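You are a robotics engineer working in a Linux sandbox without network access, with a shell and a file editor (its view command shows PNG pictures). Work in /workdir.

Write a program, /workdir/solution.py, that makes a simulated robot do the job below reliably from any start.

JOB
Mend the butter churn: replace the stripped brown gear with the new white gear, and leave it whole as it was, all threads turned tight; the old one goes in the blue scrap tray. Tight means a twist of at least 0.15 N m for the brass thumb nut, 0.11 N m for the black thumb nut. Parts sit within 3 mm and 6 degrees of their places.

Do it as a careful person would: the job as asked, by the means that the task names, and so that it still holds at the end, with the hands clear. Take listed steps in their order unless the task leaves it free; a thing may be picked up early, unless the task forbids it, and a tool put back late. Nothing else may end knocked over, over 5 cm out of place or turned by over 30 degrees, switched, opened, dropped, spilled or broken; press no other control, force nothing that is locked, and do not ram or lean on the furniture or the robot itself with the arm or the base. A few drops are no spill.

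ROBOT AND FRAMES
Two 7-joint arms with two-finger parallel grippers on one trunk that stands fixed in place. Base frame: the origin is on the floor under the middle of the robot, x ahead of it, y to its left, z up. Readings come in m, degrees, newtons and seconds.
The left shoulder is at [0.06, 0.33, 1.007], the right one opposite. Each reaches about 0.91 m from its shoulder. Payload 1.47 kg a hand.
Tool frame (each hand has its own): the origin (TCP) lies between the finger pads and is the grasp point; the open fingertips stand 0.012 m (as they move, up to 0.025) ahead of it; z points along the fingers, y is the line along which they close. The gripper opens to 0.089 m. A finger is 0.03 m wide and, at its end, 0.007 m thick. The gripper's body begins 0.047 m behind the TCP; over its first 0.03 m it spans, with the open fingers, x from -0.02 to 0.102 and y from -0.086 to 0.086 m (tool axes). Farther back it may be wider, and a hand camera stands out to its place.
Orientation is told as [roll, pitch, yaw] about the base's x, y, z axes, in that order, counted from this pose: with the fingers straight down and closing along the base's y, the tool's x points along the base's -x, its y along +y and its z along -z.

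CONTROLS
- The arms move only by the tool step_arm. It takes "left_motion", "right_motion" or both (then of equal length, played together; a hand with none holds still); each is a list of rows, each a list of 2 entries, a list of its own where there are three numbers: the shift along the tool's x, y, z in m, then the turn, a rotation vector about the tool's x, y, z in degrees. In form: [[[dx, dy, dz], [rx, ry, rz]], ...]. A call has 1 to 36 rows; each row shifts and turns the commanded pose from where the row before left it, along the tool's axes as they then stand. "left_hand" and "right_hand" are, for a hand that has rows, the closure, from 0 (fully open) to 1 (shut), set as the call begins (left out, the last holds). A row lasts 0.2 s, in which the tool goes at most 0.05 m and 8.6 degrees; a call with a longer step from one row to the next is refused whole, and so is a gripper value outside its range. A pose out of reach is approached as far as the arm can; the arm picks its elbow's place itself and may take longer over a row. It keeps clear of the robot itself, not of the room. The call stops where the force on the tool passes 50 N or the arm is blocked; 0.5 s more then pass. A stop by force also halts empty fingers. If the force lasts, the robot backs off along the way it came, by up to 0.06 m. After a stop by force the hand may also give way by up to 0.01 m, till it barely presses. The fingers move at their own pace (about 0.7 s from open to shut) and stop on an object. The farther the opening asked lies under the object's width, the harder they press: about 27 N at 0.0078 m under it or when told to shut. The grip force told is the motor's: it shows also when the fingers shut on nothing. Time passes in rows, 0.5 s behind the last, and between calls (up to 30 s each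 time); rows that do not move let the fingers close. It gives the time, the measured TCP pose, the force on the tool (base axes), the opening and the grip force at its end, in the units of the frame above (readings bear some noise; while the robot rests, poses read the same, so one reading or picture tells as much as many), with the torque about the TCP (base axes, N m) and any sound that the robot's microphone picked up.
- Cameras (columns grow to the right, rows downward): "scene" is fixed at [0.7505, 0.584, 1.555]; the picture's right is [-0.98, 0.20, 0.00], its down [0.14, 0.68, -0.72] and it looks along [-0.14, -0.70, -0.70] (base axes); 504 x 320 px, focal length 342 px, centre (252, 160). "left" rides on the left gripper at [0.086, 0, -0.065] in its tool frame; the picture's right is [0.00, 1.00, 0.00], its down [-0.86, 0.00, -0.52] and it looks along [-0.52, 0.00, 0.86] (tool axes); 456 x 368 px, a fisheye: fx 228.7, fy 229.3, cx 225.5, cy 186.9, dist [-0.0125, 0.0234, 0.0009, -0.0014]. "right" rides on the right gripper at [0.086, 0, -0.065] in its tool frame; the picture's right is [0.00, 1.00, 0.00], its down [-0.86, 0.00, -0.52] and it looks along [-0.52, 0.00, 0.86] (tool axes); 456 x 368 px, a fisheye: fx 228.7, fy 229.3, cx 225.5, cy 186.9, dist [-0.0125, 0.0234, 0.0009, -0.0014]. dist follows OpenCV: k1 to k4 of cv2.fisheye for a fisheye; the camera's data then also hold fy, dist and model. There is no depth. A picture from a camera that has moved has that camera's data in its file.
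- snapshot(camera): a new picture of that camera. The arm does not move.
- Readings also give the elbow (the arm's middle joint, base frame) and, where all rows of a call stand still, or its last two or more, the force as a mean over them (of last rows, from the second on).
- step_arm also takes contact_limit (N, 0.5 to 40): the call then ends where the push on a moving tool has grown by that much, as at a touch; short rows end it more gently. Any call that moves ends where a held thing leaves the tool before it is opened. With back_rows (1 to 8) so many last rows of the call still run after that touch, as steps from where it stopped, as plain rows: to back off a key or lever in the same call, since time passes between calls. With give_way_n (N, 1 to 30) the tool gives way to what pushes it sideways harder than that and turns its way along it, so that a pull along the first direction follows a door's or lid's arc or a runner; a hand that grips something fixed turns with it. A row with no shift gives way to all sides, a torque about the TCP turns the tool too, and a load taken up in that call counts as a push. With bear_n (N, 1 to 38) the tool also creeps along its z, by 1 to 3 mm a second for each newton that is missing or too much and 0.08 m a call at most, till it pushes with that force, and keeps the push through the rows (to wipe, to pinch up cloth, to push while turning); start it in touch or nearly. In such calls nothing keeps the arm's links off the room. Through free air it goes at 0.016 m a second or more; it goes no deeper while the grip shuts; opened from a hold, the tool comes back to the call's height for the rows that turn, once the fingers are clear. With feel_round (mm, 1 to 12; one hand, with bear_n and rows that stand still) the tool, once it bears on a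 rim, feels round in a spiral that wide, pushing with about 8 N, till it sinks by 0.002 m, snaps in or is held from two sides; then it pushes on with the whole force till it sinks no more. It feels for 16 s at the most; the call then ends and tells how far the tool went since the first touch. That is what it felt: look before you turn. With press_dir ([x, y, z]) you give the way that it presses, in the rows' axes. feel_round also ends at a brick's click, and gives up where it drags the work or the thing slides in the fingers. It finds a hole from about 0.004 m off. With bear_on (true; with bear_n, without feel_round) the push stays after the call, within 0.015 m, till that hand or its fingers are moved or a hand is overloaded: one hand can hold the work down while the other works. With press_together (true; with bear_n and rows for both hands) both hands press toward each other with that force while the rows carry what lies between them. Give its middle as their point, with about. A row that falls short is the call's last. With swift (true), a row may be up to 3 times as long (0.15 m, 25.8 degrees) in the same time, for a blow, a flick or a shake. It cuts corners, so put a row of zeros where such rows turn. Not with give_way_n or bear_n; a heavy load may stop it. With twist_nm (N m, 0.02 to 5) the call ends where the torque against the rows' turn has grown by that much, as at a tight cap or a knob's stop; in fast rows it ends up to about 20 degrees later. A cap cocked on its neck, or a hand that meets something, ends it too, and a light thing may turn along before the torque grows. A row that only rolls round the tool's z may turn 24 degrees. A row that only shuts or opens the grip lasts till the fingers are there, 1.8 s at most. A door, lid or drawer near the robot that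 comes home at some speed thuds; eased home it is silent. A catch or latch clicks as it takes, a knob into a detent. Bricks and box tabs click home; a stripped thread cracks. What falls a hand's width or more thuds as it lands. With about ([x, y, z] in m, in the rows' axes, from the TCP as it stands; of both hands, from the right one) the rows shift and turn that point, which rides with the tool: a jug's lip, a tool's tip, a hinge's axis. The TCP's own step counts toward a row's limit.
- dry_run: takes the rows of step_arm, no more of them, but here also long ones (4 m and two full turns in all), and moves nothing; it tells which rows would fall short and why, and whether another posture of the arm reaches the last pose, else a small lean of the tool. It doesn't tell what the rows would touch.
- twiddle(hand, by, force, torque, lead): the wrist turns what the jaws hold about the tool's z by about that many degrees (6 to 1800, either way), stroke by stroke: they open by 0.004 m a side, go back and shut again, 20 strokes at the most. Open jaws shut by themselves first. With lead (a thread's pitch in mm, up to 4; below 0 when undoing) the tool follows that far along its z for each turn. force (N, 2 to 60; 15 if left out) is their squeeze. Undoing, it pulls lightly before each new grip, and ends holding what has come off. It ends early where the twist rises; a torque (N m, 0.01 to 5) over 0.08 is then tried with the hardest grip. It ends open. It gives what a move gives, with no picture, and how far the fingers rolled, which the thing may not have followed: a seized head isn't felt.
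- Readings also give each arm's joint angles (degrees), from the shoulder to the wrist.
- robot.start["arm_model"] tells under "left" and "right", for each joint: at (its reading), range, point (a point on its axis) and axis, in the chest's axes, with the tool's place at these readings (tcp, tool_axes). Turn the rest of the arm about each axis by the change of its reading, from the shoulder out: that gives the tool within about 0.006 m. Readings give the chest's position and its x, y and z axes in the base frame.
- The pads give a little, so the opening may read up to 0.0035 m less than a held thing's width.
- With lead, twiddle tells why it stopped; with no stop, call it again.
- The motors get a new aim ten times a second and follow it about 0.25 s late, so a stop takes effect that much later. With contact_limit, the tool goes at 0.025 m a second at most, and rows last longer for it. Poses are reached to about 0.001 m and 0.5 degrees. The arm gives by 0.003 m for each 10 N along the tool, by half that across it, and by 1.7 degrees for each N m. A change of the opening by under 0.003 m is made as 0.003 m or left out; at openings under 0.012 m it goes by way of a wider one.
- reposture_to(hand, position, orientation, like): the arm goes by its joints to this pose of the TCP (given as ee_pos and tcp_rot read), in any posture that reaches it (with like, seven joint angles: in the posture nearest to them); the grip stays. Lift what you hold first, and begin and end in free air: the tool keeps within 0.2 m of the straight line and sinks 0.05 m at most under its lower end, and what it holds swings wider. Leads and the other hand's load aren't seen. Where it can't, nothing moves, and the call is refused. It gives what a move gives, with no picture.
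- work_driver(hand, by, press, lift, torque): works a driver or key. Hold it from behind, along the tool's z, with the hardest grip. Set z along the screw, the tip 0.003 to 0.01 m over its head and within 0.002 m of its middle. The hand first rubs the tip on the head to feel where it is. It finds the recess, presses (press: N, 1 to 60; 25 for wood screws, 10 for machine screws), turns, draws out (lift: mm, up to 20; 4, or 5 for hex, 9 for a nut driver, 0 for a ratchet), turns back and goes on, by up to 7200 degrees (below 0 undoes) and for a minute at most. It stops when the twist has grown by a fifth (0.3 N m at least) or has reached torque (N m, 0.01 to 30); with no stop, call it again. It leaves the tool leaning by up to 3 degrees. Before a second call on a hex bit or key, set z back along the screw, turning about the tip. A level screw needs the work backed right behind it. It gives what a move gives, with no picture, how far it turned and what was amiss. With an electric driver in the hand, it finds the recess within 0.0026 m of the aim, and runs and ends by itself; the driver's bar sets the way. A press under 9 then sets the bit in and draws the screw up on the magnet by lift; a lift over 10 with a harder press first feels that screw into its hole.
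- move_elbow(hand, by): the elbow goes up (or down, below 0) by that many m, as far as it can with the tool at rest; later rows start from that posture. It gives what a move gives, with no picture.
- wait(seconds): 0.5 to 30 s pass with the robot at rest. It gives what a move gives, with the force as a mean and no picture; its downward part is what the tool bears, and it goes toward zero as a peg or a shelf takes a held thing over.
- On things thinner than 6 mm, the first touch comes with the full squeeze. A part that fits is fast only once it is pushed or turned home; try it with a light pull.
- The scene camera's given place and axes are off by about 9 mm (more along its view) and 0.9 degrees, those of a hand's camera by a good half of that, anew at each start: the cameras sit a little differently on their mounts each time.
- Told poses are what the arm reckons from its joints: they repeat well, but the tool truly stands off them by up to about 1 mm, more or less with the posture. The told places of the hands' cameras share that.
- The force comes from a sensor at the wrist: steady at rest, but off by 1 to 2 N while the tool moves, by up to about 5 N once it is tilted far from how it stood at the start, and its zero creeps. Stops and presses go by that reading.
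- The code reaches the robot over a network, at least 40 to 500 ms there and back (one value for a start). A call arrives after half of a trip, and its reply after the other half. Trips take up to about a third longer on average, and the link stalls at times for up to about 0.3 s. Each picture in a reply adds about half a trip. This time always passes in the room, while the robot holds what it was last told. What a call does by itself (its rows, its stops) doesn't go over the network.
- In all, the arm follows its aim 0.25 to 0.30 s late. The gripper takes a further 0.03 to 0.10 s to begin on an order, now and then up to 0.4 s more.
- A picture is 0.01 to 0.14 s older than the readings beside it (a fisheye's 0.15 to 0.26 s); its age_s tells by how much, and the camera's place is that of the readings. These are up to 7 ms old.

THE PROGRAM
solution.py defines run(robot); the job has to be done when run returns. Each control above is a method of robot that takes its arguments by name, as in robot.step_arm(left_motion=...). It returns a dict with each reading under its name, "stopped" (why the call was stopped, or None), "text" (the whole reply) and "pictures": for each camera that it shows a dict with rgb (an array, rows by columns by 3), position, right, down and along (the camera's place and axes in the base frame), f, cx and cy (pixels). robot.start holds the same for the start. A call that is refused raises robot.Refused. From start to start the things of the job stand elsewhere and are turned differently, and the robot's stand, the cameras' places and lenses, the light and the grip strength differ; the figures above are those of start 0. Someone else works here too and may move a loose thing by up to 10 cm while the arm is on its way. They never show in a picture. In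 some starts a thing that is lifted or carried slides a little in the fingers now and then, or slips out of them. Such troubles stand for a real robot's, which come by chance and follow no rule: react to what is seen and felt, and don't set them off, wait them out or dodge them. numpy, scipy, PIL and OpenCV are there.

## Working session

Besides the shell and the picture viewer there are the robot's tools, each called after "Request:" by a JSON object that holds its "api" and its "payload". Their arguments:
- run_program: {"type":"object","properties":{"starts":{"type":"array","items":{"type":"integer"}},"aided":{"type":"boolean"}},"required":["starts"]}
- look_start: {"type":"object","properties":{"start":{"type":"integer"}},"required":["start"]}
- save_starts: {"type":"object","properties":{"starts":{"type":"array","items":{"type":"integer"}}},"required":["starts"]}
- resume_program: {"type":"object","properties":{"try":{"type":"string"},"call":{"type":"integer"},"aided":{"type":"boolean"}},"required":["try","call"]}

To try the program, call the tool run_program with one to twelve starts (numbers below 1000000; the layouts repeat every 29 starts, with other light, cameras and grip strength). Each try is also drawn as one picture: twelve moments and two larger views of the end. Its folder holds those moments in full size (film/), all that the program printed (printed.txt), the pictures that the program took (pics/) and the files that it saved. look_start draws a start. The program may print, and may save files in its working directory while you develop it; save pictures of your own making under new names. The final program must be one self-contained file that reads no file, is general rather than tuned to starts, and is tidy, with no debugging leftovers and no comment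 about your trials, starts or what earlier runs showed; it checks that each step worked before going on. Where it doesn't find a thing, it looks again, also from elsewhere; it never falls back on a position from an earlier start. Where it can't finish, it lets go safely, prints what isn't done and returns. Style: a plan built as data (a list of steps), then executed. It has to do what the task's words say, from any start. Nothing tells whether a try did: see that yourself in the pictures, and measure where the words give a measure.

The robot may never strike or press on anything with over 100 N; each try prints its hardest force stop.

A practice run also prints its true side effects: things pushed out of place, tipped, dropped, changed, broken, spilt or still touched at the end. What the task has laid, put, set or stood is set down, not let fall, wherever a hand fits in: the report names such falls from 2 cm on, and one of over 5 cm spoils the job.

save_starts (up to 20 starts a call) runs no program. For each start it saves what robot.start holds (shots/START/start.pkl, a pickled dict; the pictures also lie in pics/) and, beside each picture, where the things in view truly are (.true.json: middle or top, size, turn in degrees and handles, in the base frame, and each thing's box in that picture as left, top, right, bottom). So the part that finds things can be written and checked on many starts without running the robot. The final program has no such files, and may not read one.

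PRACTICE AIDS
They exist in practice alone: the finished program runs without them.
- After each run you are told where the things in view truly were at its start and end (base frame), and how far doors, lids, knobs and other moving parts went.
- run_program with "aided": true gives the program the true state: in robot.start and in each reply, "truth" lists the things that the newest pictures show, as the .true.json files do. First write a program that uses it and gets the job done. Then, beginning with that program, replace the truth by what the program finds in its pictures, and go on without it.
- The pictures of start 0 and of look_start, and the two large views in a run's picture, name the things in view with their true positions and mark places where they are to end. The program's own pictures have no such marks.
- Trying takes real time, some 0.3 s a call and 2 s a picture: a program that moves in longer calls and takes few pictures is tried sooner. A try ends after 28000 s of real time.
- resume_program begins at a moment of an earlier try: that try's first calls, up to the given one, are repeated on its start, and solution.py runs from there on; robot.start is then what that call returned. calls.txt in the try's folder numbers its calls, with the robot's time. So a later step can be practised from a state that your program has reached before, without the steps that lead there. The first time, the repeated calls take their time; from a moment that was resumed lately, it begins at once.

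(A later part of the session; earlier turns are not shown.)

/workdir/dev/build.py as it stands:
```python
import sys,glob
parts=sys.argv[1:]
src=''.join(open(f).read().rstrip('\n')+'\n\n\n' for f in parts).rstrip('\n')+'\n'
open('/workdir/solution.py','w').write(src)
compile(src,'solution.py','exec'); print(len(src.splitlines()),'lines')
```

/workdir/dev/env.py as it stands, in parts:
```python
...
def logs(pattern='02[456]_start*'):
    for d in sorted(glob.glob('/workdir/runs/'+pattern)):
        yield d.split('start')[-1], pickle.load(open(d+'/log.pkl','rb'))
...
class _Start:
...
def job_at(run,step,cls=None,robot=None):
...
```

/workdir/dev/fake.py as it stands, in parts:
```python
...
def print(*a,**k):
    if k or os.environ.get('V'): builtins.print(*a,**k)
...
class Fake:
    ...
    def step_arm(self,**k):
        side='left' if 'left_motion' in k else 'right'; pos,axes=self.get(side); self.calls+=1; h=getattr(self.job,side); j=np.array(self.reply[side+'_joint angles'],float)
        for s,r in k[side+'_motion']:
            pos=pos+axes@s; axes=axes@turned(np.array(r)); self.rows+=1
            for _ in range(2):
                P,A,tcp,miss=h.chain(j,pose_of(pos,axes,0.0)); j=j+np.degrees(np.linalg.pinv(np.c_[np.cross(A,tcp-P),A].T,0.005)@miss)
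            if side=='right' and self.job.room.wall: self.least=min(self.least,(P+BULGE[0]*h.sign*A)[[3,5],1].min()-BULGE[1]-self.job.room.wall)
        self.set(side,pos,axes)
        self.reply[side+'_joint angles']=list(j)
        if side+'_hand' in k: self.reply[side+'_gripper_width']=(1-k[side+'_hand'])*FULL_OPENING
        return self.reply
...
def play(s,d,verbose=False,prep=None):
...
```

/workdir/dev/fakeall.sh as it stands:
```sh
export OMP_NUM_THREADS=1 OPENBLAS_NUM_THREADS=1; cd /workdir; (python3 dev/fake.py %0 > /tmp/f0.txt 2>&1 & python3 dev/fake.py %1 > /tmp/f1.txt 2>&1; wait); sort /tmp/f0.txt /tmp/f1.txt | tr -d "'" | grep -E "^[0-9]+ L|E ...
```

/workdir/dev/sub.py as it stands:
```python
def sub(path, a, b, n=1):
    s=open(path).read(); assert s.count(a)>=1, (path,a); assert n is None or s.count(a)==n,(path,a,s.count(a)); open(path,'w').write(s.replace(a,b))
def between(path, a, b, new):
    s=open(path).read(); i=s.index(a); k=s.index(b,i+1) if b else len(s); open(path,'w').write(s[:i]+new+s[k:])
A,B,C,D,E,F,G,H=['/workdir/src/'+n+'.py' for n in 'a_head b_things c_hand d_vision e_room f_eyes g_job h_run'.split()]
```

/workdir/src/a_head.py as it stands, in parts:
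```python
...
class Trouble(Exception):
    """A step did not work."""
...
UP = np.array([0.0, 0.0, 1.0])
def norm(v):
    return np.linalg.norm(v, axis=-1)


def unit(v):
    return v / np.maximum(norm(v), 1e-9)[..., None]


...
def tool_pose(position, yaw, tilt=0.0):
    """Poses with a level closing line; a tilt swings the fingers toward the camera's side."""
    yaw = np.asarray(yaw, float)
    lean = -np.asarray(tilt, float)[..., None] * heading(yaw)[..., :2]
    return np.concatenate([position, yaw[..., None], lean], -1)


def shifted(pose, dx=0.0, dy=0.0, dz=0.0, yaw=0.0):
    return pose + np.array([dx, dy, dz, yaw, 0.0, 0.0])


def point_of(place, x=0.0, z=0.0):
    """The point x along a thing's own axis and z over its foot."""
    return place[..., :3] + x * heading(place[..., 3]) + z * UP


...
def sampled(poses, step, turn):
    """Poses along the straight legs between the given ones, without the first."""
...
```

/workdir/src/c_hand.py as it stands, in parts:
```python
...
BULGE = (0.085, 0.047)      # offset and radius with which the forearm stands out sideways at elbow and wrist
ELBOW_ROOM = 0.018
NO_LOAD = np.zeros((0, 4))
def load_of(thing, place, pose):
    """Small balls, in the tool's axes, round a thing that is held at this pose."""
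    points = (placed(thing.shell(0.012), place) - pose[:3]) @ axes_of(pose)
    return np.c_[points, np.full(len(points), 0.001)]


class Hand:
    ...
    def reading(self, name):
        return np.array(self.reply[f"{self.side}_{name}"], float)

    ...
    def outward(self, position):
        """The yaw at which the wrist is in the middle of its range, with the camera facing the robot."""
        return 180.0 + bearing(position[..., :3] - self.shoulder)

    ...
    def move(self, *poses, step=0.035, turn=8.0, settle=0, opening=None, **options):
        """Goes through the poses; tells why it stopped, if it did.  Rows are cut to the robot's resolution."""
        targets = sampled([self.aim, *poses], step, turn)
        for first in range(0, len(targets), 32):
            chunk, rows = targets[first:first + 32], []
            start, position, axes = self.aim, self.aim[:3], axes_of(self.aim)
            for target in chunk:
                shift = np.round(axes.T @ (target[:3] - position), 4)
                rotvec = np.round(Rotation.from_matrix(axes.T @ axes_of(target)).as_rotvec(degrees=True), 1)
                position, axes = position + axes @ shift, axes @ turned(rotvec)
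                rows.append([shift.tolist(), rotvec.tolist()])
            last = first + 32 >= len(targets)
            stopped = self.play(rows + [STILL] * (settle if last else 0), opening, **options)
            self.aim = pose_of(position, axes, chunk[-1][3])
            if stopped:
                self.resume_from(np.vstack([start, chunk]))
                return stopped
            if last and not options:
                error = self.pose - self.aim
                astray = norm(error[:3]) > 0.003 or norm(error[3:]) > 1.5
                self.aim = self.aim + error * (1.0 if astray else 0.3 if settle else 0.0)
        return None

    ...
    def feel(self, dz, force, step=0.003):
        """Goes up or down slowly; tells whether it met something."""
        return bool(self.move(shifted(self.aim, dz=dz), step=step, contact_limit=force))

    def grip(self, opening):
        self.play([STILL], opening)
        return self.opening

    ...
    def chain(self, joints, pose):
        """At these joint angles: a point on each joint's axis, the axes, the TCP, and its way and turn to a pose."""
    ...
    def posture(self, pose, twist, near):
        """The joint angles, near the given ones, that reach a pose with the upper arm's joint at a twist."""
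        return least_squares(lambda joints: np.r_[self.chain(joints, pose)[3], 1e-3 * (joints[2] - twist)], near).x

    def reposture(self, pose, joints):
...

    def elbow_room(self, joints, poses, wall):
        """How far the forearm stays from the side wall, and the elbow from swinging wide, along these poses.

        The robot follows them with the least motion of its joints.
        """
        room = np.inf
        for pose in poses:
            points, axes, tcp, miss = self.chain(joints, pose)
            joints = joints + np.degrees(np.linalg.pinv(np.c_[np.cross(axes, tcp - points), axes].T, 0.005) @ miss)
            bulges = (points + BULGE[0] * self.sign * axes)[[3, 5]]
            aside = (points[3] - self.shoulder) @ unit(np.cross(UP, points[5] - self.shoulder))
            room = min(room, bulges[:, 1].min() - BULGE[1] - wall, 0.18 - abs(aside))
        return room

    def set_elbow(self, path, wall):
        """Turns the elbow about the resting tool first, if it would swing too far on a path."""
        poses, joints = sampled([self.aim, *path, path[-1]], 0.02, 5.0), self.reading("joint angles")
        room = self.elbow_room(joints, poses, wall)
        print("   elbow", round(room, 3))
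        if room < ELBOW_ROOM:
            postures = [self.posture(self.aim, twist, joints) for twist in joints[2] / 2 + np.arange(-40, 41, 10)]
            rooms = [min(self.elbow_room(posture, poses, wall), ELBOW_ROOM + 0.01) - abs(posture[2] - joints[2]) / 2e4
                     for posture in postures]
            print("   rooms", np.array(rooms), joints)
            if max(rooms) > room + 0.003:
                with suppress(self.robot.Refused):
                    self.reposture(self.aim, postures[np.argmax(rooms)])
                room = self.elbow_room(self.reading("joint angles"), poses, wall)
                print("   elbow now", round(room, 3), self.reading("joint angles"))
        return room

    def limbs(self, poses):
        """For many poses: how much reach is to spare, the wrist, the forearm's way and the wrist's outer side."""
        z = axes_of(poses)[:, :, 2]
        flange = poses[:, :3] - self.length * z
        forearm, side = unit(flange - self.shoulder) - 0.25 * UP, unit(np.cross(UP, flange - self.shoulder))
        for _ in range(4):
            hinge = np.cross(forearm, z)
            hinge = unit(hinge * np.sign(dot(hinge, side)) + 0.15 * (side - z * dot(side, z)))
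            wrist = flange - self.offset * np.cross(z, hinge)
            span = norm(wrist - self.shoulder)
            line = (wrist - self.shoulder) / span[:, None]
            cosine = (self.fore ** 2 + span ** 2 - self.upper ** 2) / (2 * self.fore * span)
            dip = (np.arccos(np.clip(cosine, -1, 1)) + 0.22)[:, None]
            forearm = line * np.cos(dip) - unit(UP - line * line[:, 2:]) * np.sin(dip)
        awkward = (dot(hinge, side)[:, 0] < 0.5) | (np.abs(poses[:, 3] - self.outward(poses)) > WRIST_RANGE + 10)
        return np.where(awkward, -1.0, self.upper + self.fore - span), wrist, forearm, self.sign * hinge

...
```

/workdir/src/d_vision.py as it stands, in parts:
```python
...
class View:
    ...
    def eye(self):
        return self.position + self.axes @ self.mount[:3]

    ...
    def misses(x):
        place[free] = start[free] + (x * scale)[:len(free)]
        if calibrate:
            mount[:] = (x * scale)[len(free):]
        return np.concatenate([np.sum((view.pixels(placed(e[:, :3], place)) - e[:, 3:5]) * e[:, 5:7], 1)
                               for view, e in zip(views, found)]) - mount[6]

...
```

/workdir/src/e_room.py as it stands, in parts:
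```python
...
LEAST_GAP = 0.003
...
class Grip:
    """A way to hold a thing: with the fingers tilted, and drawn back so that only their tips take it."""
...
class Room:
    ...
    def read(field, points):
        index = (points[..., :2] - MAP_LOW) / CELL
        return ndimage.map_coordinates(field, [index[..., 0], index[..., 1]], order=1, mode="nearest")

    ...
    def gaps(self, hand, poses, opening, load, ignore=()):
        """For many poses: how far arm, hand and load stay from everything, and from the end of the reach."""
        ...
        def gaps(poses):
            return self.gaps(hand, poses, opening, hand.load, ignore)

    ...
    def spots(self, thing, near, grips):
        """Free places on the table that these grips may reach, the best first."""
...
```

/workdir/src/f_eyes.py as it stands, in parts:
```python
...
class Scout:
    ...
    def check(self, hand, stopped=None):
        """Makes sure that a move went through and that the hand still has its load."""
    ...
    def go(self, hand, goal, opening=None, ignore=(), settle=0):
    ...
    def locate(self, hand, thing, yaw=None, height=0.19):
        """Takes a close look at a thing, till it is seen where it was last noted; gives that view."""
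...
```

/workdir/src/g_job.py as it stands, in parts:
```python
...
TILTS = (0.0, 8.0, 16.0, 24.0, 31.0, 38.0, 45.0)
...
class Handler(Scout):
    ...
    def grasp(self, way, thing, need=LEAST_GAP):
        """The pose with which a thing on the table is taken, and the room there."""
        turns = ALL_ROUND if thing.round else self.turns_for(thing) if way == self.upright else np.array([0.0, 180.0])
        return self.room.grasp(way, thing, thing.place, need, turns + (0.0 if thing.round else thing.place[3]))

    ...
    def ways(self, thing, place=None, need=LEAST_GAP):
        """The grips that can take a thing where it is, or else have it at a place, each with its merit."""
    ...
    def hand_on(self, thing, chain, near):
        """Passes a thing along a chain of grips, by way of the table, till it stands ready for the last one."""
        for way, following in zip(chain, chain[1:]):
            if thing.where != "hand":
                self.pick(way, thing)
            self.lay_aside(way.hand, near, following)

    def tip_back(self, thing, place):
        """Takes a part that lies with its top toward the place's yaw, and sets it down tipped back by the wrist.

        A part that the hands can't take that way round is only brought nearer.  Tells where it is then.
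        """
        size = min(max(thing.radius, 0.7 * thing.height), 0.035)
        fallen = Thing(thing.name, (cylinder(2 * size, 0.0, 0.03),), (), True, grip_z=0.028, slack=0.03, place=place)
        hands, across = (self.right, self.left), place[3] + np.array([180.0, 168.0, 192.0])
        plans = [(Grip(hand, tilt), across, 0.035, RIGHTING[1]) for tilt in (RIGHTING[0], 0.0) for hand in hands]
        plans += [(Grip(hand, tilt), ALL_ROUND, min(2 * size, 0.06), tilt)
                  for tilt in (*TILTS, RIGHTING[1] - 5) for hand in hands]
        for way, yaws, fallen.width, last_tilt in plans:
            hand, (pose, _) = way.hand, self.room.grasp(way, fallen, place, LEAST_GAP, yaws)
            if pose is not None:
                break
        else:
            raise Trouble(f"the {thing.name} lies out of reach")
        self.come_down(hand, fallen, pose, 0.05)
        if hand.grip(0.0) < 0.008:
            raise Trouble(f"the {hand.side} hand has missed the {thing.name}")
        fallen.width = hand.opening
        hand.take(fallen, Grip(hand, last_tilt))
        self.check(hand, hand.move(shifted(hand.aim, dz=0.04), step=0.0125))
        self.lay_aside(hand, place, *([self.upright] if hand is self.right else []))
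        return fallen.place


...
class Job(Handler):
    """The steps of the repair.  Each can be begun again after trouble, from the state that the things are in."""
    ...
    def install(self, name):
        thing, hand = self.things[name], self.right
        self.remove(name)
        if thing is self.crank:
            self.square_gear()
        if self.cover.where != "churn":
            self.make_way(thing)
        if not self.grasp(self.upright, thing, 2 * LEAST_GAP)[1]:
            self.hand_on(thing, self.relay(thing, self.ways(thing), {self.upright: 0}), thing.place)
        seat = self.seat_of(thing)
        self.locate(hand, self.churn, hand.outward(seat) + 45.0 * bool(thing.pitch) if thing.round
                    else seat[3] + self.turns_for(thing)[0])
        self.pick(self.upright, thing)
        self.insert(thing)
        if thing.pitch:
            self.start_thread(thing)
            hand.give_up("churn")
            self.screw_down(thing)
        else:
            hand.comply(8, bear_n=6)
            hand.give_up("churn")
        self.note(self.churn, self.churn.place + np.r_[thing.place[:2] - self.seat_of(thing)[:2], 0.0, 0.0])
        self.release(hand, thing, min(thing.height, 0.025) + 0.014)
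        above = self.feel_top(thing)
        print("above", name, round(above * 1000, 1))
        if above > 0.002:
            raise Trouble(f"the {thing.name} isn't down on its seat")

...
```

```bash
cd /workdir && cat > /tmp/rp.py <<'EOF'
exec(open('/workdir/dev/env.py').read())
import re
for s,d in logs('048_start*'):
    job=Job(_Start(d['start'])); L=open(f'/workdir/runs/048_start{s}/trace.txt').read().split('\n')
    for i,l in enumerate(L):
        if 'rooms' in l and 'reposture' in L[i+1]:
            h=job.right if "'right'" in L[i+1] else job.left
            a=np.array(re.findall(r'\[([^\]]*)\]',l)[1].split(),float); b=np.array(re.findall(r'\[([^\]]*)\]',L[i+2])[0].split(),float)
            p=[h.chain(j,h.aim)[2] for j in (a,(a+b)/2,b)]
            nxt=[x for x in L[i+3:i+5] if x.startswith('#')]
            print(s,L[i+1].split()[0],L[i-1].split()[-1],'->',L[i+2].split()[2],'j3',a[2],b[2],'dev mm',(1000*(p[1]-(p[0]+p[2])/2)).round(1),'at',p[0].round(3),nxt and nxt[0].split()[3])
EOF
python3 /tmp/rp.py | cut -c1-150
```

```text
117 #15 0.012 -> 0.031 j3 17.3 -0.7 dev mm [-0.3  0.  -2.2] at [ 0.633 -0.214  1.004] locate>go>move
117 #172 0.013 -> 0.056 j3 11.2 26.1 dev mm [-1.4  0.3 -2. ] at [0.625 0.094 0.842] go>go>move
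117 #221 0.014 -> 0.036 j3 18.7 -0.5 dev mm [-0.6  0.2 -3.2] at [ 0.691 -0.235  0.997] locate>go>move
117 #240 0.013 -> 0.023 j3 41.8 -17.3 dev mm [  1.7   2.5 -14.2] at [ 0.7   -0.18   1.148] overview>go>move
117 #243 -0.007 -> 0.018 j3 -21.1 -7.4 dev mm [ 0.1 -0.  -0.4] at [ 0.7   -0.34   1.147] overview>go>move
117 #248 0.017 -> 0.029 j3 -2.6 6.8 dev mm [-0.1  0.  -0.7] at [ 0.682 -0.269  1.028] overview>go>move
117 #265 0.012 -> 0.023 j3 42.8 -17.7 dev mm [  1.8   2.7 -15.1] at [ 0.7   -0.181  1.148] overview>go>move
117 #268 -0.008 -> 0.017 j3 -21.6 -8.0 dev mm [ 0.1 -0.  -0.3] at [ 0.7   -0.341  1.148] overview>go>move
117 #271 0.018 -> 0.034 j3 7.1 13.1 dev mm [-0.2 -0.   0.3] at [ 0.48  -0.2    1.147] locate>go>move
117 #300 0.01 -> 0.023 j3 45.9 -16.1 dev mm [  1.9   2.9 -16.3] at [ 0.7   -0.181  1.148] overview>go>move
117 #303 -0.006 -> 0.018 j3 -20.0 -7.2 dev mm [ 0.1 -0.  -0.3] at [ 0.7   -0.339  1.147] overview>go>move
117 #308 0.017 -> 0.029 j3 -2.3 7.0 dev mm [-0.1 -0.  -0.7] at [ 0.683 -0.268  1.03 ] overview>go>move
117 #319 0.018 -> 0.024 j3 26.5 -27.3 dev mm [  1.6   0.9 -10.7] at [ 0.701 -0.181  1.147] overview>go>move
117 #322 -0.023 -> 0.021 j3 -30.3 -4.5 dev mm [ 0.3 -0.1 -1.3] at [ 0.7   -0.34   1.148] overview>go>move
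120 #15 0.012 -> 0.03 j3 11.5 -3.1 dev mm [-0.   0.  -0.8] at [ 0.59  -0.264  1.01 ] locate>go>move
120 #79 0.014 -> 0.026 j3 25.0 15.5 dev mm [-0.1  0.1 -0.8] at [ 0.669 -0.286  1.014] put>go>move
120 #181 0.015 -> 0.038 j3 13.3 21.0 dev mm [-0.2 -0.2 -0.6] at [0.551 0.185 0.841] go>go>move
120 #335 0.018 -> 0.037 j3 14.0 -2.1 dev mm [-0.2  0.1 -1.9] at [ 0.671 -0.324  1.042] locate>go>move
120 #362 0.011 -> 0.03 j3 23.9 11.2 dev mm [-1.  -0.3 -1.8] at [ 0.564 -0.07   0.793] insert>go>move
122 #25 0.012 -> 0.03 j3 17.2 -1.4 dev mm [-0.1  0.1 -1.8] at [ 0.616 -0.247  1.042] feel_top>go>move
122 #180 0.01 -> 0.055 j3 12.5 27.0 dev mm [-1.5  0.3 -1.7] at [0.563 0.169 0.841] go>go>move
122 #201 0.007 -> 0.045 j3 -72.2 -55.8 dev mm [-4.9 10.9 -4.8] at [0.733 0.367 0.828] locate>go>move
122 #230 0.013 -> 0.038 j3 15.0 -13.4 dev mm [-1.4 -0.2 -7. ] at [ 0.702 -0.261  0.996] locate>go>move
122 #371 0.017 -> 0.026 j3 5.6 -34.6 dev mm [-0.9  0.1 -2.3] at [ 0.492 -0.299  0.843] locate>go>move
124 #179 0.008 -> 0.046 j3 10.3 22.9 dev mm [-1.1  0.2 -1.3] at [0.564 0.17  0.844] go>go>move
124 #249 0.006 -> 0.027 j3 15.8 -28.5 dev mm [-0.5  0.1 -1.2] at [ 0.48  -0.339  0.842] come_down>go>move
126 #78 0.014 -> 0.037 j3 29.6 15.4 dev mm [-0.4  0.2 -1.8] at [ 0.676 -0.182  1.013] put>go>move
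126 #180 0.01 -> 0.03 j3 3.6 10.5 dev mm [-0.3 -0.  -0.5] at [0.655 0.05  0.841] go>go>move
126 #340 0.016 -> 0.029 j3 16.4 -10.0 dev mm [-0.7  0.2 -5.4] at [ 0.68  -0.22   1.042] locate>go>move
133 #352 0.017 -> 0.026 j3 12.5 0.1 dev mm [-0.2  0.2 -1.2] at [ 0.702 -0.267  1.04 ] locate>go>move
136 #179 0.004 -> 0.035 j3 -8.6 4.9 dev mm [-0.6 -0.1 -1.4] at [ 0.611 -0.25   0.842] go>go>move
136 #247 0.014 -> 0.033 j3 15.2 -32.6 dev mm [ -1.9  -2.  -18. ] at [ 0.665 -0.197  1.042] locate>go>move
139 #257 0.011 -> 0.029 j3 -28.2 -44.3 dev mm [-1.1  3.8 -7. ] at [ 0.614 -0.463  0.796] put>go>move
139 #273 0.014 -> 0.027 j3 21.2 1.5 dev mm [-2.1  0.9 -3.9] at [ 0.611 -0.4    0.794] insert>go>move
140 #156 -0.11 -> -0.371 j3 23.7 23.4 dev mm [0. 0. 0.] at [ 0.674 -0.024  0.977] go>feel>move
140 #168 -0.004 -> 0.045 j3 -5.1 17.1 dev mm [-1.2 -0.1 -4.4] at [ 0.687 -0.082  0.978] clear_hands>go>move
```

```bash
cd /workdir && python3 - <<'EOF'
exec(open('dev/sub.py').read())
sub(C,'''            if last and not options:
                error = self.pose - self.aim
                astray = norm(error[:3]) > 0.003 or norm(error[3:]) > 1.5
                self.aim = self.aim + error * (1.0 if astray else 0.3 if settle else 0.0)
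''','''            if last:
                error = self.pose - self.aim
                astray = norm(error[:3]) > 0.003 or norm(error[3:]) > 1.5
                self.aim = self.aim + error * (1.0 if astray else 0.3 if settle and not options else 0.0)
''')
between(C,'    def elbow_room(','    def limbs(','''    def elbow_room(self, joints, poses, wall):
        """How far the forearm stays from the side wall, and the elbow from swinging wide, along these poses.

        The robot follows them with the least motion of its joints.
        """
        room = np.inf
        for pose in poses:
            points, axes, tcp, miss = self.chain(joints, pose)
            rates = np.c_[np.cross(axes, tcp - points), axes]
            joints = joints + np.degrees(rates @ np.linalg.solve(rates.T @ rates + 0.0004 * np.eye(6), miss))
            bulges = (points + BULGE[0] * self.sign * axes)[[3, 5]]
            aside = (points[3] - self.shoulder) @ unit(np.cross(UP, points[5] - self.shoulder))
            room = min(room, bulges[:, 1].min() - BULGE[1] - wall, 0.185 - abs(aside))
        return room

    def set_elbow(self, path, wall):
        """Turns the elbow about the resting tool first, if it would swing too far on a path; tells its room then."""
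        poses, joints = sampled([self.aim, *path, path[-1]], 0.02, 5.0), self.reading("joint angles")
        room = self.elbow_room(joints, poses, wall)
        print("   elbow", round(room, 3))
        if room > ELBOW_ROOM:
            return room
        twists = joints[2] / 2 + np.arange(-40, 41, 10)
        rooms = [self.elbow_room(self.posture(self.aim, twist, joints), poses, wall) for twist in twists]
        best = np.argmax(np.minimum(rooms, 2 * ELBOW_ROOM) - np.abs(twists - joints[2]) / 8000)
        print("   rooms", np.array(rooms), joints)
        if rooms[best] > room + 0.003:
            stages = int(abs(twists[best] - joints[2]) / 24) + 1      # in one long swing the tool would sag
            with suppress(self.robot.Refused):
                for twist in np.linspace(joints[2], twists[best], stages + 1)[1:]:
                    self.reposture(self.aim, self.posture(self.aim, twist, joints))
        print("   elbow now", round(self.elbow_room(self.reading("joint angles"), poses, wall), 3), self.reading("joint angles"))
        return self.elbow_room(self.reading("joint angles"), poses, wall)

''')
sub(C,'ELBOW_ROOM = 0.018','ELBOW_ROOM = 0.013')
sub(G,'''    def tip_back(self''','''    def drag(self, thing):
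        """Draws a flat thing that no grip can take to a free spot, with the shut fingertips pressed on its top."""
        top = point_of(thing.place, *thing.face)
        for tilt, hand, turn in product(TILTS, (self.right, self.left), (0.0, 90.0, -90.0)):
            pose = tool_pose(top + 0.03 * UP, hand.outward(top) + turn, tilt)
            load = load_of(thing, thing.place, pose)
            for shift in self.room.spots(thing, top, [Grip(hand)])[:20, :2] - top[:2]:
                if self.room.gaps(hand, sampled([pose, shifted(pose, *shift)], 0.005, 5.0), 0.0, load, [thing]).min() > 0:
                    hand.grip(0.0)
                    self.go(hand, shifted(pose, dz=0.015), settle=1)
                    if not hand.feel(-0.03, 5):
                        raise Trouble(f"the {thing.name} isn't felt")
                    self.check(hand, hand.move(shifted(hand.aim, *shift), step=0.006))
                    self.check(hand, hand.move(shifted(hand.aim, dz=0.02)))
                    thing.place[:2] += shift
                    return self.locate(hand, thing, height=0.16)
        raise Trouble(f"the {thing.name} lies out of reach")

    def tip_back(self''')
sub(G,'''        if not self.grasp(self.upright, thing, 2 * LEAST_GAP)[1]:
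            self.hand_on(''','''        if not thing.tall and not self.grasp(self.upright, thing, 2 * LEAST_GAP)[1] and not self.ways(thing):
            self.drag(thing)
        if not self.grasp(self.upright, thing, 2 * LEAST_GAP)[1]:
            self.hand_on(''')
EOF
python3 dev/build.py src/*.py && cat > /tmp/t140.py <<'EOF'
exec(open('/workdir/dev/env.py').read())
job,L=job_at('048_start140',5); h=job.right
h.reply=dict(h.reply); h.reply['right_joint angles']=[22,62,23.7,21.1,-20.8,98.6,-150.7]
h.aim=np.array([0.6744,-0.0233,0.9768,361.2,0,0])
path=[h.aim,np.array([0.64,-0.04,0.98,361.2,0,0]),np.array([0.66,-0.15,0.98,190,0,0]),np.array([0.66,-0.15,0.80,190,0,0])]
poses=sampled([h.aim,*path,path[-1]],0.02,5.0); j=h.reading('joint angles')
print(h.limbs(h.aim[None])[0], h.elbow_room(j,poses,job.room.wall))
for t in range(-30,51,10):
    p=h.posture(h.aim,t,j); print(t,p.round(0),norm(h.chain(p,h.aim)[3]).round(4),round(h.elbow_room(p,poses,job.room.wall),3))
EOF
python3 /tmp/t140.py; cat dev/resume.py
```

```text
1664 lines
[0.0008] 0.09336221023481542
-30 [  31.   64.  -30.   18.   27.  100. -159.] 0.0 0.063
-20 [  30.   64.  -20.   18.   18.  100. -158.] 0.0 0.09
-10 [  28.   63.  -10.   17.    9.  100. -156.] 0.0 0.119
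0 [  27.   63.   -0.   17.   -0.   99. -155.] 0.0 0.148
10 [  25.   63.   10.   17.   -9.  100. -153.] 0.0 0.128
20 [  24.   64.   20.   18.  -18.  100. -152.] 0.0 0.104
30 [  22.   64.   30.   18.  -27.  100. -150.] 0.0 0.082
40 [  20.   64.   40.   19.  -36.  101. -149.] 0.0 0.063
50 [  18.   64.   50.   22.  -45.  101. -147.] 0.0 0.034
"""usage: resume.py RUNDIR STEP [LAST] -> writes /tmp/res.py (tail), prints the call to resume at"""
import sys, pickle, base64, zlib, numpy as np
run, step = sys.argv[1], int(sys.argv[2]); last = int(sys.argv[3]) + 1 if len(sys.argv) > 3 else 99
n, state = pickle.load(open(f"/workdir/runs/{run}/ckpt.pkl", "rb"))[step]
start = pickle.load(open(f"/workdir/runs/{run}/log.pkl", "rb"))["start"]
for k in ("inland", "open"):
    if state["room"].get(k) is not None: state["room"][k] = state["room"][k].astype(np.float32)
blob = base64.b64encode(zlib.compress(pickle.dumps((state, {k: start[k] for k in ("arm_model", "chest position")})))).decode()
open("/tmp/res.py", "w").write(f'''
import base64, zlib
_S, _START = pickle.loads(zlib.decompress(base64.b64decode("{blob}")))
_N0 = {n}
PLAN = PLAN[{step}:{last}]
_init2 = Scout.__init__
def _resuming(self, robot):
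    robot.start = {{**_S["left"]["reply"], **_S["right"]["reply"], **robot.start, **_START}}
    _init2(self, robot)
    vars(self).update(_S["job"]); vars(self.room).update(_S["room"])
    for n, s in _S["things"].items():
        for k in ("where", "place"): setattr(self.things[n], k, s[k])
    for side in ("left", "right"):
        h = getattr(self, side); vars(h).update(_S[side]); h.held = h.held and self.things[h.held]
Scout.__init__ = _resuming
''')
print("resume at call", n)
```

```bash
cd /workdir && bash dev/fakeall.sh
```

```text
30 L1 ok [Er44>22, Er-1>10, brown:l0/22, white:l16/30, Er34>17] rows 1022 least 0.018 10s
31 L2 ok [brown:r8/30, white:r45/24, Er55>32, Er32>8] rows 939 least 0.026 7s
32 L3 ok [brown:l16/30, white:r8/13, Er71>55] rows 1082 least 0.037 8s
33 L4 ok [Er39>20, brown:l0/30, white:r31/30, Er43>32, Er21>0] rows 1045 least 0.006 9s
34 L5 ok [brown:l16/30, white:r31/29] rows 1010 least 0.027 7s
35 L6 ok [Er19>-0, brown:l45/30, El1>-20, white:l0/30, Er-5>7] rows 1128 least 0.017 8s
36 L7 ok [Er51>33, Er33>16, brown:l0/30, churn[ 0.  0. 30.], white:r45/18, churn[ -0.0001  -0.     -30.    ]] rows 1158 least 0.021 7s
37 L8 ok [Er47>23, Er10>25, brown:l8/30, white:l8/30, Er33>16, Er-5>8] rows 1102 least 0.019 7s
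38 L9 ok [Er42>27, Er27>11, brown:l8/30, white:l16/30] rows 1007 least 0.025 8s
39 L10 ok [Er46>23, brown:l16/30, white:l0/30, Er23>7, Er7>-8, Er-12>4] rows 1019 least 0.014 7s
40 L11 ok [Er37>23, Er23>8, brown:l0/29] rows 1037 least 0.024 10s
41 L12 ok [brown:l16/30, white:r8/30, Er37>21, Er21>5, Er5>-12] rows 1078 least 0.017 8s
42 L13 ok [brown:l31/30] rows 995 least 0.094 6s
43 L14 ok [Er29>7, Er7>-15] rows 777 least 0.015 5s
44 L15 ok [Er53>40, Er40>27, brown:l0/30, white:l0/30] rows 1035 least 0.018 9s
45 L16 ok [] rows 852 least 0.073 7s
46 L17 ok [Er50>32, Er32>15, brown:l16/30, churn[-0.04 -0.05  0.  ], white:r45+/19, churn[0.0399 0.05   0.    ]] rows 1164 least 0.015 9s
47 L18 ok [Er41>26, Er26>11, brown:l0/30] rows 1036 least 0.016 8s
48 L19 ok [Er37>23, Er23>9, brown:l0/30, white:l24/30] rows 1062 least 0.029 8s
49 L20 ok [Er46>30, Er30>13, Er-3>9, brown:l24/18, white:l24/30, white:r0/9, Er11>-4, Er-12>1, Er1>14] rows 1056 least 0.007 13s
50 L21 ok [Er47>24, brown:r24/30] rows 916 least 0.023 4s
51 L22 ok [brown:l0/30, Er30>43, Er43>55, Er-395>-375, Er-375>-347, Er-347>-322, Er-322>-301, Er-301>-282, Er-282>-262, Er-262>-242, Er-241>-225, Er-225>-204, Er-204>-181, Er-181>-158] rows 931 least -0.133 8s
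52 L23 ok [brown:l0/30, white:l31/30, Er42>21] rows 1081 least 0.009 7s
53 L24 ok [Er37>22, Er22>8, Er7>23, brown:l0/30, white:l31/30, Er25>13] rows 1028 least 0.022 9s
54 L25 ok [brown:l38/30, white:r16/30, Er69>47, Er47>25] rows 1020 least 0.016 8s
55 L26 ok [Er40>20, Er20>0, brown:l8/30, white:r16/30] rows 1041 least 0.014 9s
56 L27 ok [Er39>24, Er24>9, brown:r16/30] rows 903 least 0.028 8s
57 L28 ok [brown:r24/30, white:r24/30, Er72>66] rows 923 least 0.037 10s
58 L0 ok [brown:r8/30, white:l38/30, Er30>13, Er13>-5] rows 1007 least 0.029 10s
```

```bash
cd /workdir && cat > /tmp/dbg.py <<'EOF'
import sys
which=sys.argv[1:]
sys.argv=['x']
exec(open('/workdir/dev/fake.py').read())
orig=Fake.step_arm
def sa(self,**k):
    before=self.least; self.least=1; j0=np.array(self.reply['right_joint angles']); p0=self.job.right.aim.copy()
    r=orig(self,**k)
    j=np.array(r['right_joint angles'])
    if self.least<0.008 or abs(j[2])>70:
        import traceback
        builtins.print(round(self.least,3),'>'.join(f.name for f in traceback.extract_stack()[3:-1]), p0.round(2), j0.round(0),'->',self.job.right.pose.round(2), j.round(0), round(self.job.room.wall,3))
    self.least=min(before,self.least)
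    return r
Fake.step_arm=sa
for s,d in logs():
    if s in which: builtins.print(play(s,d)[1])
EOF
python3 /tmp/dbg.py 51 33 57 2>&1 | cut -c1-260 | awk 'NR<5 || /ok/ || NR%1==0' | head -30
```

```text
0.006 take_off>unscrew>roll>play [  0.67  -0.28   0.99 119.19   0.02   0.05] [ 1. 28.  5. 76. -2. 76. 66.] -> [  0.67  -0.28   0.99 119.19   0.02   0.05] [ -23.   33.   39.   75.  -21.   79. -143.] -0.505
33 L4 ok ['Er39>20', 'brown:l0/30', 'white:r31/30', 'Er43>32', 'Er21>0'] rows 1045 least 0.006 11s
0.141 insert>go>move>play [  0.61  -0.25   0.79 280.    -0.03   0.03] [ 350.   71.   55. -307. -233.  283. -248.] -> [  0.61  -0.25   0.79 280.    -0.03   0.03] [ 369.   68.   83. -330. -253.  256. -316.] -0.605
0.318 insert>_feel>move>play [  0.65  -0.09   1.01 356.9   -0.03   0.03] [ 369.   68.   83. -330. -253.  256. -316.] -> [  0.65  -0.09   1.01 356.9   -0.03   0.03] [ 369.   69.   82. -330. -253.  257. -317.] -0.605
-0.05 screw_down>roll>play [  0.65  -0.09   0.99 356.9   -0.03   0.03] [ 369.   69.   82. -330. -253.  257. -317.] -> [  0.65  -0.09   0.99 356.9   -0.03   0.03] [  188. -2199.  -415.  3562.  -336.  -798. -1683.] -0.605
0.478 release>grip>play [  0.65  -0.09   0.99 231.9   -0.03   0.03] [  188. -2199.  -415.  3562.  -336.  -798. -1683.] -> [  0.65  -0.09   0.99 231.9   -0.03   0.03] [  174. -2252.  -386.  3663.  -312.  -855. -1633.] -0.605
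0.394 release>move>play [  0.65  -0.09   0.99 231.9   -0.03   0.03] [  174. -2252.  -386.  3663.  -312.  -855. -1633.] -> [  0.65  -0.09   0.99 231.9   -0.03   0.03] [  173. -2259.  -395.  3680.  -302.  -857. -1616.] -0.605
0.277 feel_top>go>move>play [  0.65  -0.09   1.02 231.9   -0.03   0.03] [  211. -2224.  -242.  3625.  -486.  -821. -1663.] -> [  0.65  -0.09   1.02 231.9   -0.03   0.03] [  211. -2224.  -241.  3625.  -486.  -821. -1663.] -0.605
0.278 feel_top>grip>play [  0.65  -0.09   1.01 231.9   -0.03   0.03] [  211. -2224.  -241.  3625.  -486.  -821. -1663.] -> [  0.65  -0.09   1.01 231.9   -0.03   0.03] [  211. -2224.  -241.  3625.  -486.  -821. -1663.] -0.605
0.279 feel_top>_feel>move>play [  0.65  -0.09   1.01 231.9   -0.03   0.03] [  211. -2224.  -241.  3625.  -486.  -821. -1663.] -> [  0.65  -0.09   1.01 231.9   -0.03   0.03] [  211. -2225.  -241.  3625.  -485.  -820. -1663.] -0.605
0.278 feel_top>move>play [  0.65  -0.09   1.   231.9   -0.03   0.03] [  211. -2225.  -241.  3625.  -485.  -820. -1663.] -> [  0.65  -0.09   1.   231.9   -0.03   0.03] [  211. -2224.  -241.  3625.  -486.  -821. -1663.] -0.605
0.265 read_crank>locate>go>move>play [  0.65  -0.09   1.01 231.9   -0.03   0.03] [  199. -2221.  -158.  3623.  -559.  -816. -1645.] -> [  0.65  -0.09   1.01 231.9   -0.03   0.03] [  201. -2219.  -162.  3620.  -556.  -821. -1616.] -0.605
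1 go>move>play [  0.6   -0.09   1.04 203.8   -0.03   0.03] [  201. -2219.  -162.  3620.  -556.  -821. -1616.] -> [  0.6   -0.09   1.04 203.8   -0.03   0.03] [  201. -2219.  -162.  3620.  -556.  -821. -1616.] -0.605
-0.133 go>move>play [  0.6   -0.09   1.04 203.8   -0.03   0.03] [  201. -2219.  -162.  3620.  -556.  -821. -1616.] -> [  0.6   -0.09   1.04 203.8   -0.03   0.03] [  151. -1866.  -220.  3546.  -833. -1218. -1594.] -0.605
51 L22 ok ['brown:l0/30', 'Er30>43', 'Er43>55', 'Er-395>-375', 'Er-375>-347', 'Er-347>-322', 'Er-322>-301', 'Er-301>-282', 'Er-282>-262', 'Er-262>-242', 'Er-241>-225', 'Er-225>-204', 'Er-204>-181', 'Er-181>-158'] rows 931 least -0.133 11s
0.041 insert>go>move>play [  0.58  -0.4    0.79 269.98  -0.01   0.02] [-59.  42.  58. 113. -45.  52. -68.] -> [  0.58  -0.4    0.79 269.98  -0.01   0.02] [ -21.   50.   71.   72.  -47.   88. -131.] -0.65
0.185 insert>_feel>move>play [  0.64  -0.12   0.97 355.18  -0.01   0.02] [ -21.   50.   71.   72.  -47.   88. -131.] -> [  0.64  -0.12   0.97 355.18  -0.01   0.02] [ -22.   51.   71.   76.  -48.   85. -130.] -0.65
0.06 insert>go>move>play [  0.6   -0.33   0.79 229.98  -0.01   0.02] [-51.  45.  60. 110. -48.  55. -18.] -> [  0.6   -0.33   0.79 229.98  -0.01   0.02] [ -35.   51.   86.   79.  -51.   94. -126.] -0.65
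0.139 insert>_feel>move>play [  0.62  -0.18   1.01 350.48  -0.01   0.02] [ -35.   51.   86.   79.  -51.   94. -126.] -> [  0.62  -0.18   1.01 350.48  -0.01   0.02] [ -37.   53.   86.   83.  -52.   91. -125.] -0.65
0.152 read_crank>locate>go>move>play [  0.62  -0.18   1.01 225.48  -0.01   0.02] [-31.  37.  68.  81. -34.  85. -10.] -> [  0.62  -0.18   1.01 225.48  -0.01   0.02] [-41.  23.  72.  92. -23.  81.  15.] -0.65
1 go>move>play [  0.56  -0.17   1.04 197.88  -0.01   0.02] [-41.  23.  72.  92. -23.  81.  15.] -> [  0.56  -0.17   1.04 197.88  -0.01   0.02] [-41.  23.  72.  92. -23.  81.  15.] -0.65
57 L28 ok ['brown:r24/30', 'white:r24/30', 'Er72>66'] rows 923 least 0.037 10s
```

```bash
cd /workdir && python3 - <<'EOF'
exec(open('dev/sub.py').read())
sub(C,'''        return least_squares(lambda joints: np.r_[self.chain(joints, pose)[3], 1e-3 * (joints[2] - twist)], near).x
''','''        def misses(change):
            return np.r_[self.chain(near + change, pose)[3], 1e-3 * (near[2] + change[2] - twist), 1e-5 * change]

        return near + least_squares(misses, np.zeros(7)).x
''')
EOF
python3 dev/build.py src/*.py && bash dev/fakeall.sh | sed -E 's/, (brown|white):[^],]*//g' | cut -c1-150; python3 dev/resume.py 048_start131 10; cat dev/resume2.py
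```

```text
1667 lines
30 L1 ok [Er44>22, Er-1>10, Er34>17] rows 1022 least 0.018 11s
31 L2 ok [brown:r8/30, Er55>32, Er32>8] rows 939 least 0.026 7s
32 L3 ok [brown:l16/30, Er71>55] rows 1082 least 0.037 11s
33 L4 ok [Er39>20, Er43>32, Er21>0] rows 1045 least 0.006 11s
34 L5 ok [brown:l16/30] rows 1010 least 0.027 9s
35 L6 ok [Er19>-0, El1>-20, Er-5>7] rows 1128 least 0.017 11s
36 L7 ok [Er51>33, Er33>16, churn[ 0.  0. 30.], churn[ -0.0001  -0.     -30.    ]] rows 1158 least 0.021 10s
37 L8 ok [Er47>23, Er10>25, Er33>16, Er-4>8] rows 1102 least 0.019 9s
38 L9 ok [Er42>27, Er27>11] rows 1007 least 0.025 10s
39 L10 ok [Er46>23, Er23>7, Er7>-8, Er-12>4] rows 1019 least 0.014 9s
40 L11 ok [Er37>23, Er23>8] rows 1037 least 0.024 11s
41 L12 ok [brown:l16/30, Er37>21, Er21>5, Er5>-12] rows 1078 least 0.017 9s
42 L13 ok [brown:l31/30] rows 995 least 0.094 7s
43 L14 ok [Er29>7, Er7>-15] rows 777 least 0.015 5s
44 L15 ok [Er53>40, Er40>27] rows 1035 least 0.018 10s
45 L16 ok [] rows 852 least 0.073 8s
46 L17 ok [Er50>32, Er32>15, churn[-0.04 -0.05  0.  ], churn[0.0399 0.05   0.    ]] rows 1164 least 0.015 10s
47 L18 ok [Er41>26, Er26>11] rows 1036 least 0.016 9s
48 L19 ok [Er37>23, Er23>9] rows 1062 least 0.029 10s
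49 L20 ok [Er46>30, Er30>13, Er-3>9, Er11>-4, Er-12>1, Er1>14] rows 1056 least 0.007 15s
50 L21 ok [Er47>24] rows 916 least 0.023 6s
51 L22 ok [brown:l0/30, Er23>21, Er-612>-590, Er-590>-568, Er-568>-546, Er-546>-524, Er-524>-502, Er-502>-479, Er-479>-457, Er-457>-435, Er-435>-413, 
52 L23 ok [brown:l0/30, Er42>21] rows 1081 least 0.009 9s
53 L24 ok [Er37>22, Er22>8, Er7>23, Er25>13] rows 1028 least 0.022 11s
54 L25 ok [brown:l38/30, Er69>47, Er47>25] rows 1020 least 0.016 10s
55 L26 ok [Er40>20, Er20>0] rows 1041 least 0.014 9s
56 L27 ok [Er39>24, Er24>9] rows 903 least 0.028 9s
57 L28 ok [brown:r24/30, Er72>66] rows 923 least 0.037 10s
58 L0 ok [brown:r8/30, Er30>13, Er13>-5] rows 1007 least 0.029 11s
resume at call 229
"""usage: resume2.py RUNDIR STEP CALL THING X Y [LAST]: like resume.py, for a moment at which THING has been lost at X, Y"""
import sys, subprocess
run, step, call, thing, x, y = sys.argv[1:7]
subprocess.run(["python3", "/workdir/dev/resume.py", run, step, *sys.argv[7:]], capture_output=True)
open("/tmp/res.py", "a").write(f'''
_N0 = {call}
_init3 = Scout.__init__
def _losing(self, robot):
    _init3(self, robot)
    for h in (self.left, self.right):
        h.reply = robot.start; h.held, h.load = None, NO_LOAD
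        h.aim = h.rest.copy(); p = h.pose; h.aim[3] = h.outward(p); h.aim = h.pose
    t = self.things["{thing}"]; t.where, t.place = "lost", np.array([{x}, {y}, 0.9, 0.0])
Scout.__init__ = _losing
''')
```

```bash
cd /workdir && sed -i 's/if self.least<0.008 or abs(j\[2\])>70:/if self.least<0.008 or abs(j[2])>70 or j[3]<22:/' /tmp/dbg.py && V=1 python3 /tmp/dbg.py 51 2>&1 | cut -c1-260 | grep -n -m6 -B3 -E "^[0-9-]" 
```

```text
50-above brass nut -0.0
51-   elbow 0.108
52-   elbow 0.047
53:0.024 pick>pick>locate>go>move>play [  0.64  -0.13   1.04 247.    -0.03   0.03] [  8.  55.  54.  25. -44. 109. -38.] -> [  0.64  -0.13   1.04 247.    -0.03   0.03] [ 342.   37.   24. -273. -197.  300. -170.] -0.605
54-   elbow 0.098
55:0.098 pick>pick>come_down>go>move>play [  0.53  -0.36   0.86 180.    -0.03   0.03] [ 342.   37.   24. -273. -197.  300. -170.] -> [  0.53  -0.36   0.86 180.    -0.03   0.03] [ 351.   68.   23. -323. -202.  282. -175.] -0.605
56:0.123 pick>pick>come_down>move>play [  0.62  -0.36   0.82 180.    -0.03   0.03] [ 351.   68.   23. -323. -202.  282. -175.] -> [  0.62  -0.36   0.82 180.    -0.03   0.03] [ 351.   71.   22. -319. -202.  289. -174.] -0.605
57:0.123 pick>pick>seize>grip>play [  0.62  -0.35   0.77 180.    -0.03   0.03] [ 351.   71.   22. -319. -202.  289. -174.] -> [  0.62  -0.35   0.77 180.    -0.03   0.03] [ 351.   71.   22. -319. -202.  289. -174.] -0.605
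58:0.123 pick>pick>move>play [  0.62  -0.35   0.77 180.    -0.03   0.03] [ 351.   71.   22. -319. -202.  289. -174.] -> [  0.62  -0.35   0.77 180.    -0.03   0.03] [ 351.   69.   23. -320. -202.  286. -174.] -0.605
59-   elbow -0.041
60-   rooms [0.066  0.1437 0.1354 0.1123 0.1259 0.0307 0.0203 0.0128 0.0277] [ 351.0907   69.1734   22.8425 -320.2299 -202.1568  286.0973 -173.9372]
61-   elbow now 0.031 [ 351.4877   69.0642   21.4216 -320.3407 -200.7784  286.2208 -174.4701]
62:-0.276 insert>go>move>play [  0.62  -0.35   0.79 180.    -0.03   0.03] [ 351.   69.   21. -320. -201.  286. -174.] -> [  0.62  -0.35   0.79 180.    -0.03   0.03] [1826. -646.  317.  -36. 2137.  625. 2762.] -0.605
```

```bash
cd /workdir && python3 - <<'EOF'
exec(open('dev/sub.py').read())
sub('dev/fake.py',"j=j+np.degrees(np.linalg.pinv(np.c_[np.cross(A,tcp-P),A].T,0.005)@miss)","J=np.c_[np.cross(A,tcp-P),A]; j=j+np.degrees(J@np.linalg.solve(J.T@J+0.0004*np.eye(6),miss))")
EOF
python3 dev/resume2.py 048_start131 10 261 cover 0.85 -0.38 10 && python3 dev/build.py src/*.py dev/logtail.py /tmp/res.py
```

```text
1769 lines
```

Request:
{"api": "resume_program", "payload": {"try": "048_start131", "call": 261, "aided": true}}

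```text
start 131: the program ran to its end; ended at 766 s after 65 calls; force stops 0; side effects: none; picture: runs/049_start131/film.png
truly, at the start (base frame, m): butter churn middle [0.645, -0.14, 0.855], turned -76.0 degrees; new white gear middle [0.671, 0.094, 0.77], turned -156.0 degrees; gear cover middle [0.654, -0.179, 0.917], turned -76.0 degrees; churn crank middle [0.668, -0.233, 0.963], turned -76.0 degrees; brass thumb nut middle [0.645, -0.142, 0.929], turned -76.0 degrees; black thumb nut middle [0.66, -0.203, 0.969], turned -76.0 degrees; stripped brown gear middle [0.66, -0.203, 0.93], turned -76.0 degrees; churn scrap top [0.646, 0.209, 0.744], turned -79.0 degrees
truly, at the end (base frame, m): butter churn middle [0.644, -0.14, 0.855], turned -76.0 degrees; new white gear middle [0.66, -0.202, 0.93], turned -135.0 degrees; gear cover middle [0.85, -0.384, 0.745], turned -81.0 degrees; churn crank middle [0.7, -0.39, 0.762], turned -169.0 degrees; brass thumb nut middle [0.58, -0.4, 0.747], turned 138.0 degrees; black thumb nut middle [0.625, -0.354, 0.748], turned 127.0 degrees; stripped brown gear middle [0.646, 0.208, 0.774], turned -36.0 degrees; churn scrap top [0.646, 0.209, 0.744], turned -79.0 degrees
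Trouble at 'fit the cover': the cover can't be brought where it has to go
Trouble at 'fit the cover': the cover can't be brought where it has to go
Trouble at 'fit the cover': the cover can't be brought where it has to go
Trouble at 'fit the cover': the cover can't be brought where it has to go
Trouble at 'fit the cover': the cover can't be brought where it has to go
Trouble at 'fit the cover': the cover can't be brought where it has to go
Not done: fit the cover
```

```bash
cd /workdir && grep -v "elbow" runs/049_start131/trace.txt | sed -E 's/ +/ /g' | cut -c1-220 | head -36
```

```text
#262 t617 r locate>go>move 5r {} p[ 0.7797 -0.3756 0.8241] r[ 0.2 11.7 176.4] F[-0.5 0. 0.5] T[ 0.01 -0.04 0. ] w0.0843 j3 4.5 
#263 snap 0 retrieve>lie_of>locate>snap [buttec [0.644 -0.14 0.855] -76 0] [whiteg [0.66 -0.202 0.93] -135 0] [gearc [0.851 -0.38 0.745] -83 180] [churnc [0.7 -0.39 0.762] -169 0] [thumbn [0.58 -0.4 0.747] 138 0] [thumbn
 search 0.94 [ 0.85 -0.38 0.7405 277.5 ]
 fit 1.0 [ 0.8506 -0.3798 0.7405 277.8223] 
 note cover [ 0.8506 -0.3798 0.7405 277.8223]
== step 10 install ('cover',)
#264 t622 r install>drag>grip 1r {'right_hand': 1.0} p[ 0.7798 -0.3755 0.8242] r[ 0.2 11.7 176.4] F[-0.4 0. 0.5] T[ 0. -0.02 0. ] w0.0 j3 4.5 
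#265 t623 r drag>go>grip 1r {'right_hand': 0.7747747747747747} p[ 0.7798 -0.3755 0.8242] r[ 0.2 11.7 176.4] F[-0.4 0.1 0.5] T[-0.01 -0.04 -0.01] w0.0201 j3 4.5 
#266 t625 r drag>go>move 6r {} p[ 0.8488 -0.3684 0.7955] r[ 0.1 30.9 177.3] F[-1.7 -0.3 0.7] T[ 0.03 -0.15 0.03] w0.0201 j3 3.5 
#267 t627 r drag>feel>move 11r {'contact_limit': 5} p[ 0.8499 -0.3681 0.7798] r[ 0.1 30.9 177.2] F[-1.8 -0.2 1.4] T[ 0.02 -0.15 0.03] w0.0201 j3 3.3 stopped in row 9 (right hand): the force on the tool changed by as muc
#268 t633 r install>drag>move 24r {} p[ 0.7449 -0.4596 0.7798] r[ 0.1 30.9 177.3] F[-1.7 -0.1 0.8] T[ 0.01 -0.14 0.02] w0.0201 j3 10.1 
#269 t634 r install>drag>move 1r {} p[ 0.7454 -0.4597 0.7993] r[ 0.1 30.9 177.3] F[-1.6 -0.2 0.9] T[ 0.02 -0.12 0.03] w0.0201 j3 10.6 
 rooms [ 0.0676 0.0616 0.0485 0.0279 -0.0033 -0.0359 -0.0531 -0.06 -0.0708] [-21.1 41.9 10.6 100.1 -5.9 8.1 -6.7]
#271 t639 r locate>go>move 12r {} p[ 0.7243 -0.4186 0.8297] r[ -8.4 8.8 122.8] F[-0.4 0.2 0.7] T[-0.03 -0.02 0. ] w0.0201 j3 -30.5 
#272 snap 1 install>drag>locate>snap [buttec [0.644 -0.14 0.855] -76 0] [whiteg [0.66 -0.202 0.93] -135 0] [gearc [0.851 -0.381 0.745] -82 180] [churnc [0.7 -0.39 0.762] -169 0] [thumbn [0.58 -0.4 0.747] 138 0] [thumbn [
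 search 0.9 [ 0.8505 -0.3789 0.7405 277.5 ]
 fit 0.92 [ 0.8511 -0.3769 0.7405 277.955 ] 
 note cover [ 0.8511 -0.3769 0.7405 277.955 ]
#273 t642 r locate>go>move 10r {} p[ 0.7649 -0.3724 0.8802] r[ -0.4 -0.1 176.6] F[0.3 0. 0.3] T[-0.01 0.06 -0.01] w0.0201 j3 -17.9 
#274 snap 2 install>drag>locate>snap [buttec [0.644 -0.14 0.855] -76 0] [whiteg [0.66 -0.202 0.93] -135 0] [gearc [0.851 -0.381 0.745] -82 180] [churnc [0.7 -0.39 0.762] -169 0] [thumbn [0.58 -0.4 0.747] 138 0] [thumbn [
 search 0.95 [ 0.8511 -0.3809 0.7405 277.5 ]
 fit 1.0 [ 0.8512 -0.3801 0.7405 278.04 ] 
 note cover [ 0.8512 -0.3801 0.7405 278.04 ]
Trouble at 'fit the cover': the cover can't be brought where it has to go
== step 10 install ('cover',)
#275 t647 r install>drag>grip 1r {'right_hand': 1.0} p[ 0.7649 -0.3723 0.8804] r[ -0.4 0. 176.6] F[0.4 0. 0.4] T[ 0. 0.07 -0.01] w0.0 j3 -17.9 
#276 t648 r drag>go>grip 1r {'right_hand': 0.7747747747747747} p[ 0.7649 -0.3723 0.8804] r[ -0.4 0. 176.6] F[0.3 0. 0.2] T[ 0. 0.07 -0.01] w0.0201 j3 -17.9 
#277 t650 r drag>go>move 7r {} p[ 0.8501 -0.3692 0.7956] r[ -0.1 30.9 177.2] F[-1.7 -0.1 0.8] T[ 0.01 -0.15 0.04] w0.0201 j3 -15.4 
#278 t653 r drag>feel>move 11r {'contact_limit': 5} p[ 0.8507 -0.3692 0.7795] r[ -0.1 30.9 177.3] F[-1.4 -0.1 1.3] T[ 0.01 -0.12 0.03] w0.0201 j3 -14.8 stopped in row 9 (right hand): the force on the tool changed by as m
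#279 t658 r install>drag>move 24r {} p[ 0.7446 -0.4599 0.7801] r[ -0.1 31. 177.2] F[-1.6 -0.2 0.8] T[ 0.01 -0.14 0.02] w0.0201 j3 -1.9 
#280 t660 r install>drag>move 1r {} p[ 0.745 -0.4601 0.7997] r[ -0.1 30.9 177.2] F[-1.6 -0.4 0.9] T[ 0.05 -0.14 0.04] w0.0201 j3 -3.6 
#281 t663 r locate>go>move 12r {} p[ 0.7245 -0.419 0.8294] r[ -8.7 8.4 122.8] F[-0.5 0. 0.5] T[ 0.01 -0.05 0. ] w0.0201 j3 -29.9 
#282 snap 3 install>drag>locate>snap [buttec [0.644 -0.14 0.855] -76 0] [whiteg [0.66 -0.202 0.93] -135 0] [gearc [0.851 -0.381 0.745] -83 180] [churnc [0.7 -0.39 0.762] -169 0] [thumbn [0.58 -0.4 0.747] 138 0] [thumbn [
 search 0.9 [ 0.8505 -0.3789 0.7405 277.5 ]
 fit 0.95 [ 0.8513 -0.3774 0.7405 277.3843] 
 note cover [ 0.8513 -0.3774 0.7405 277.3843]
```

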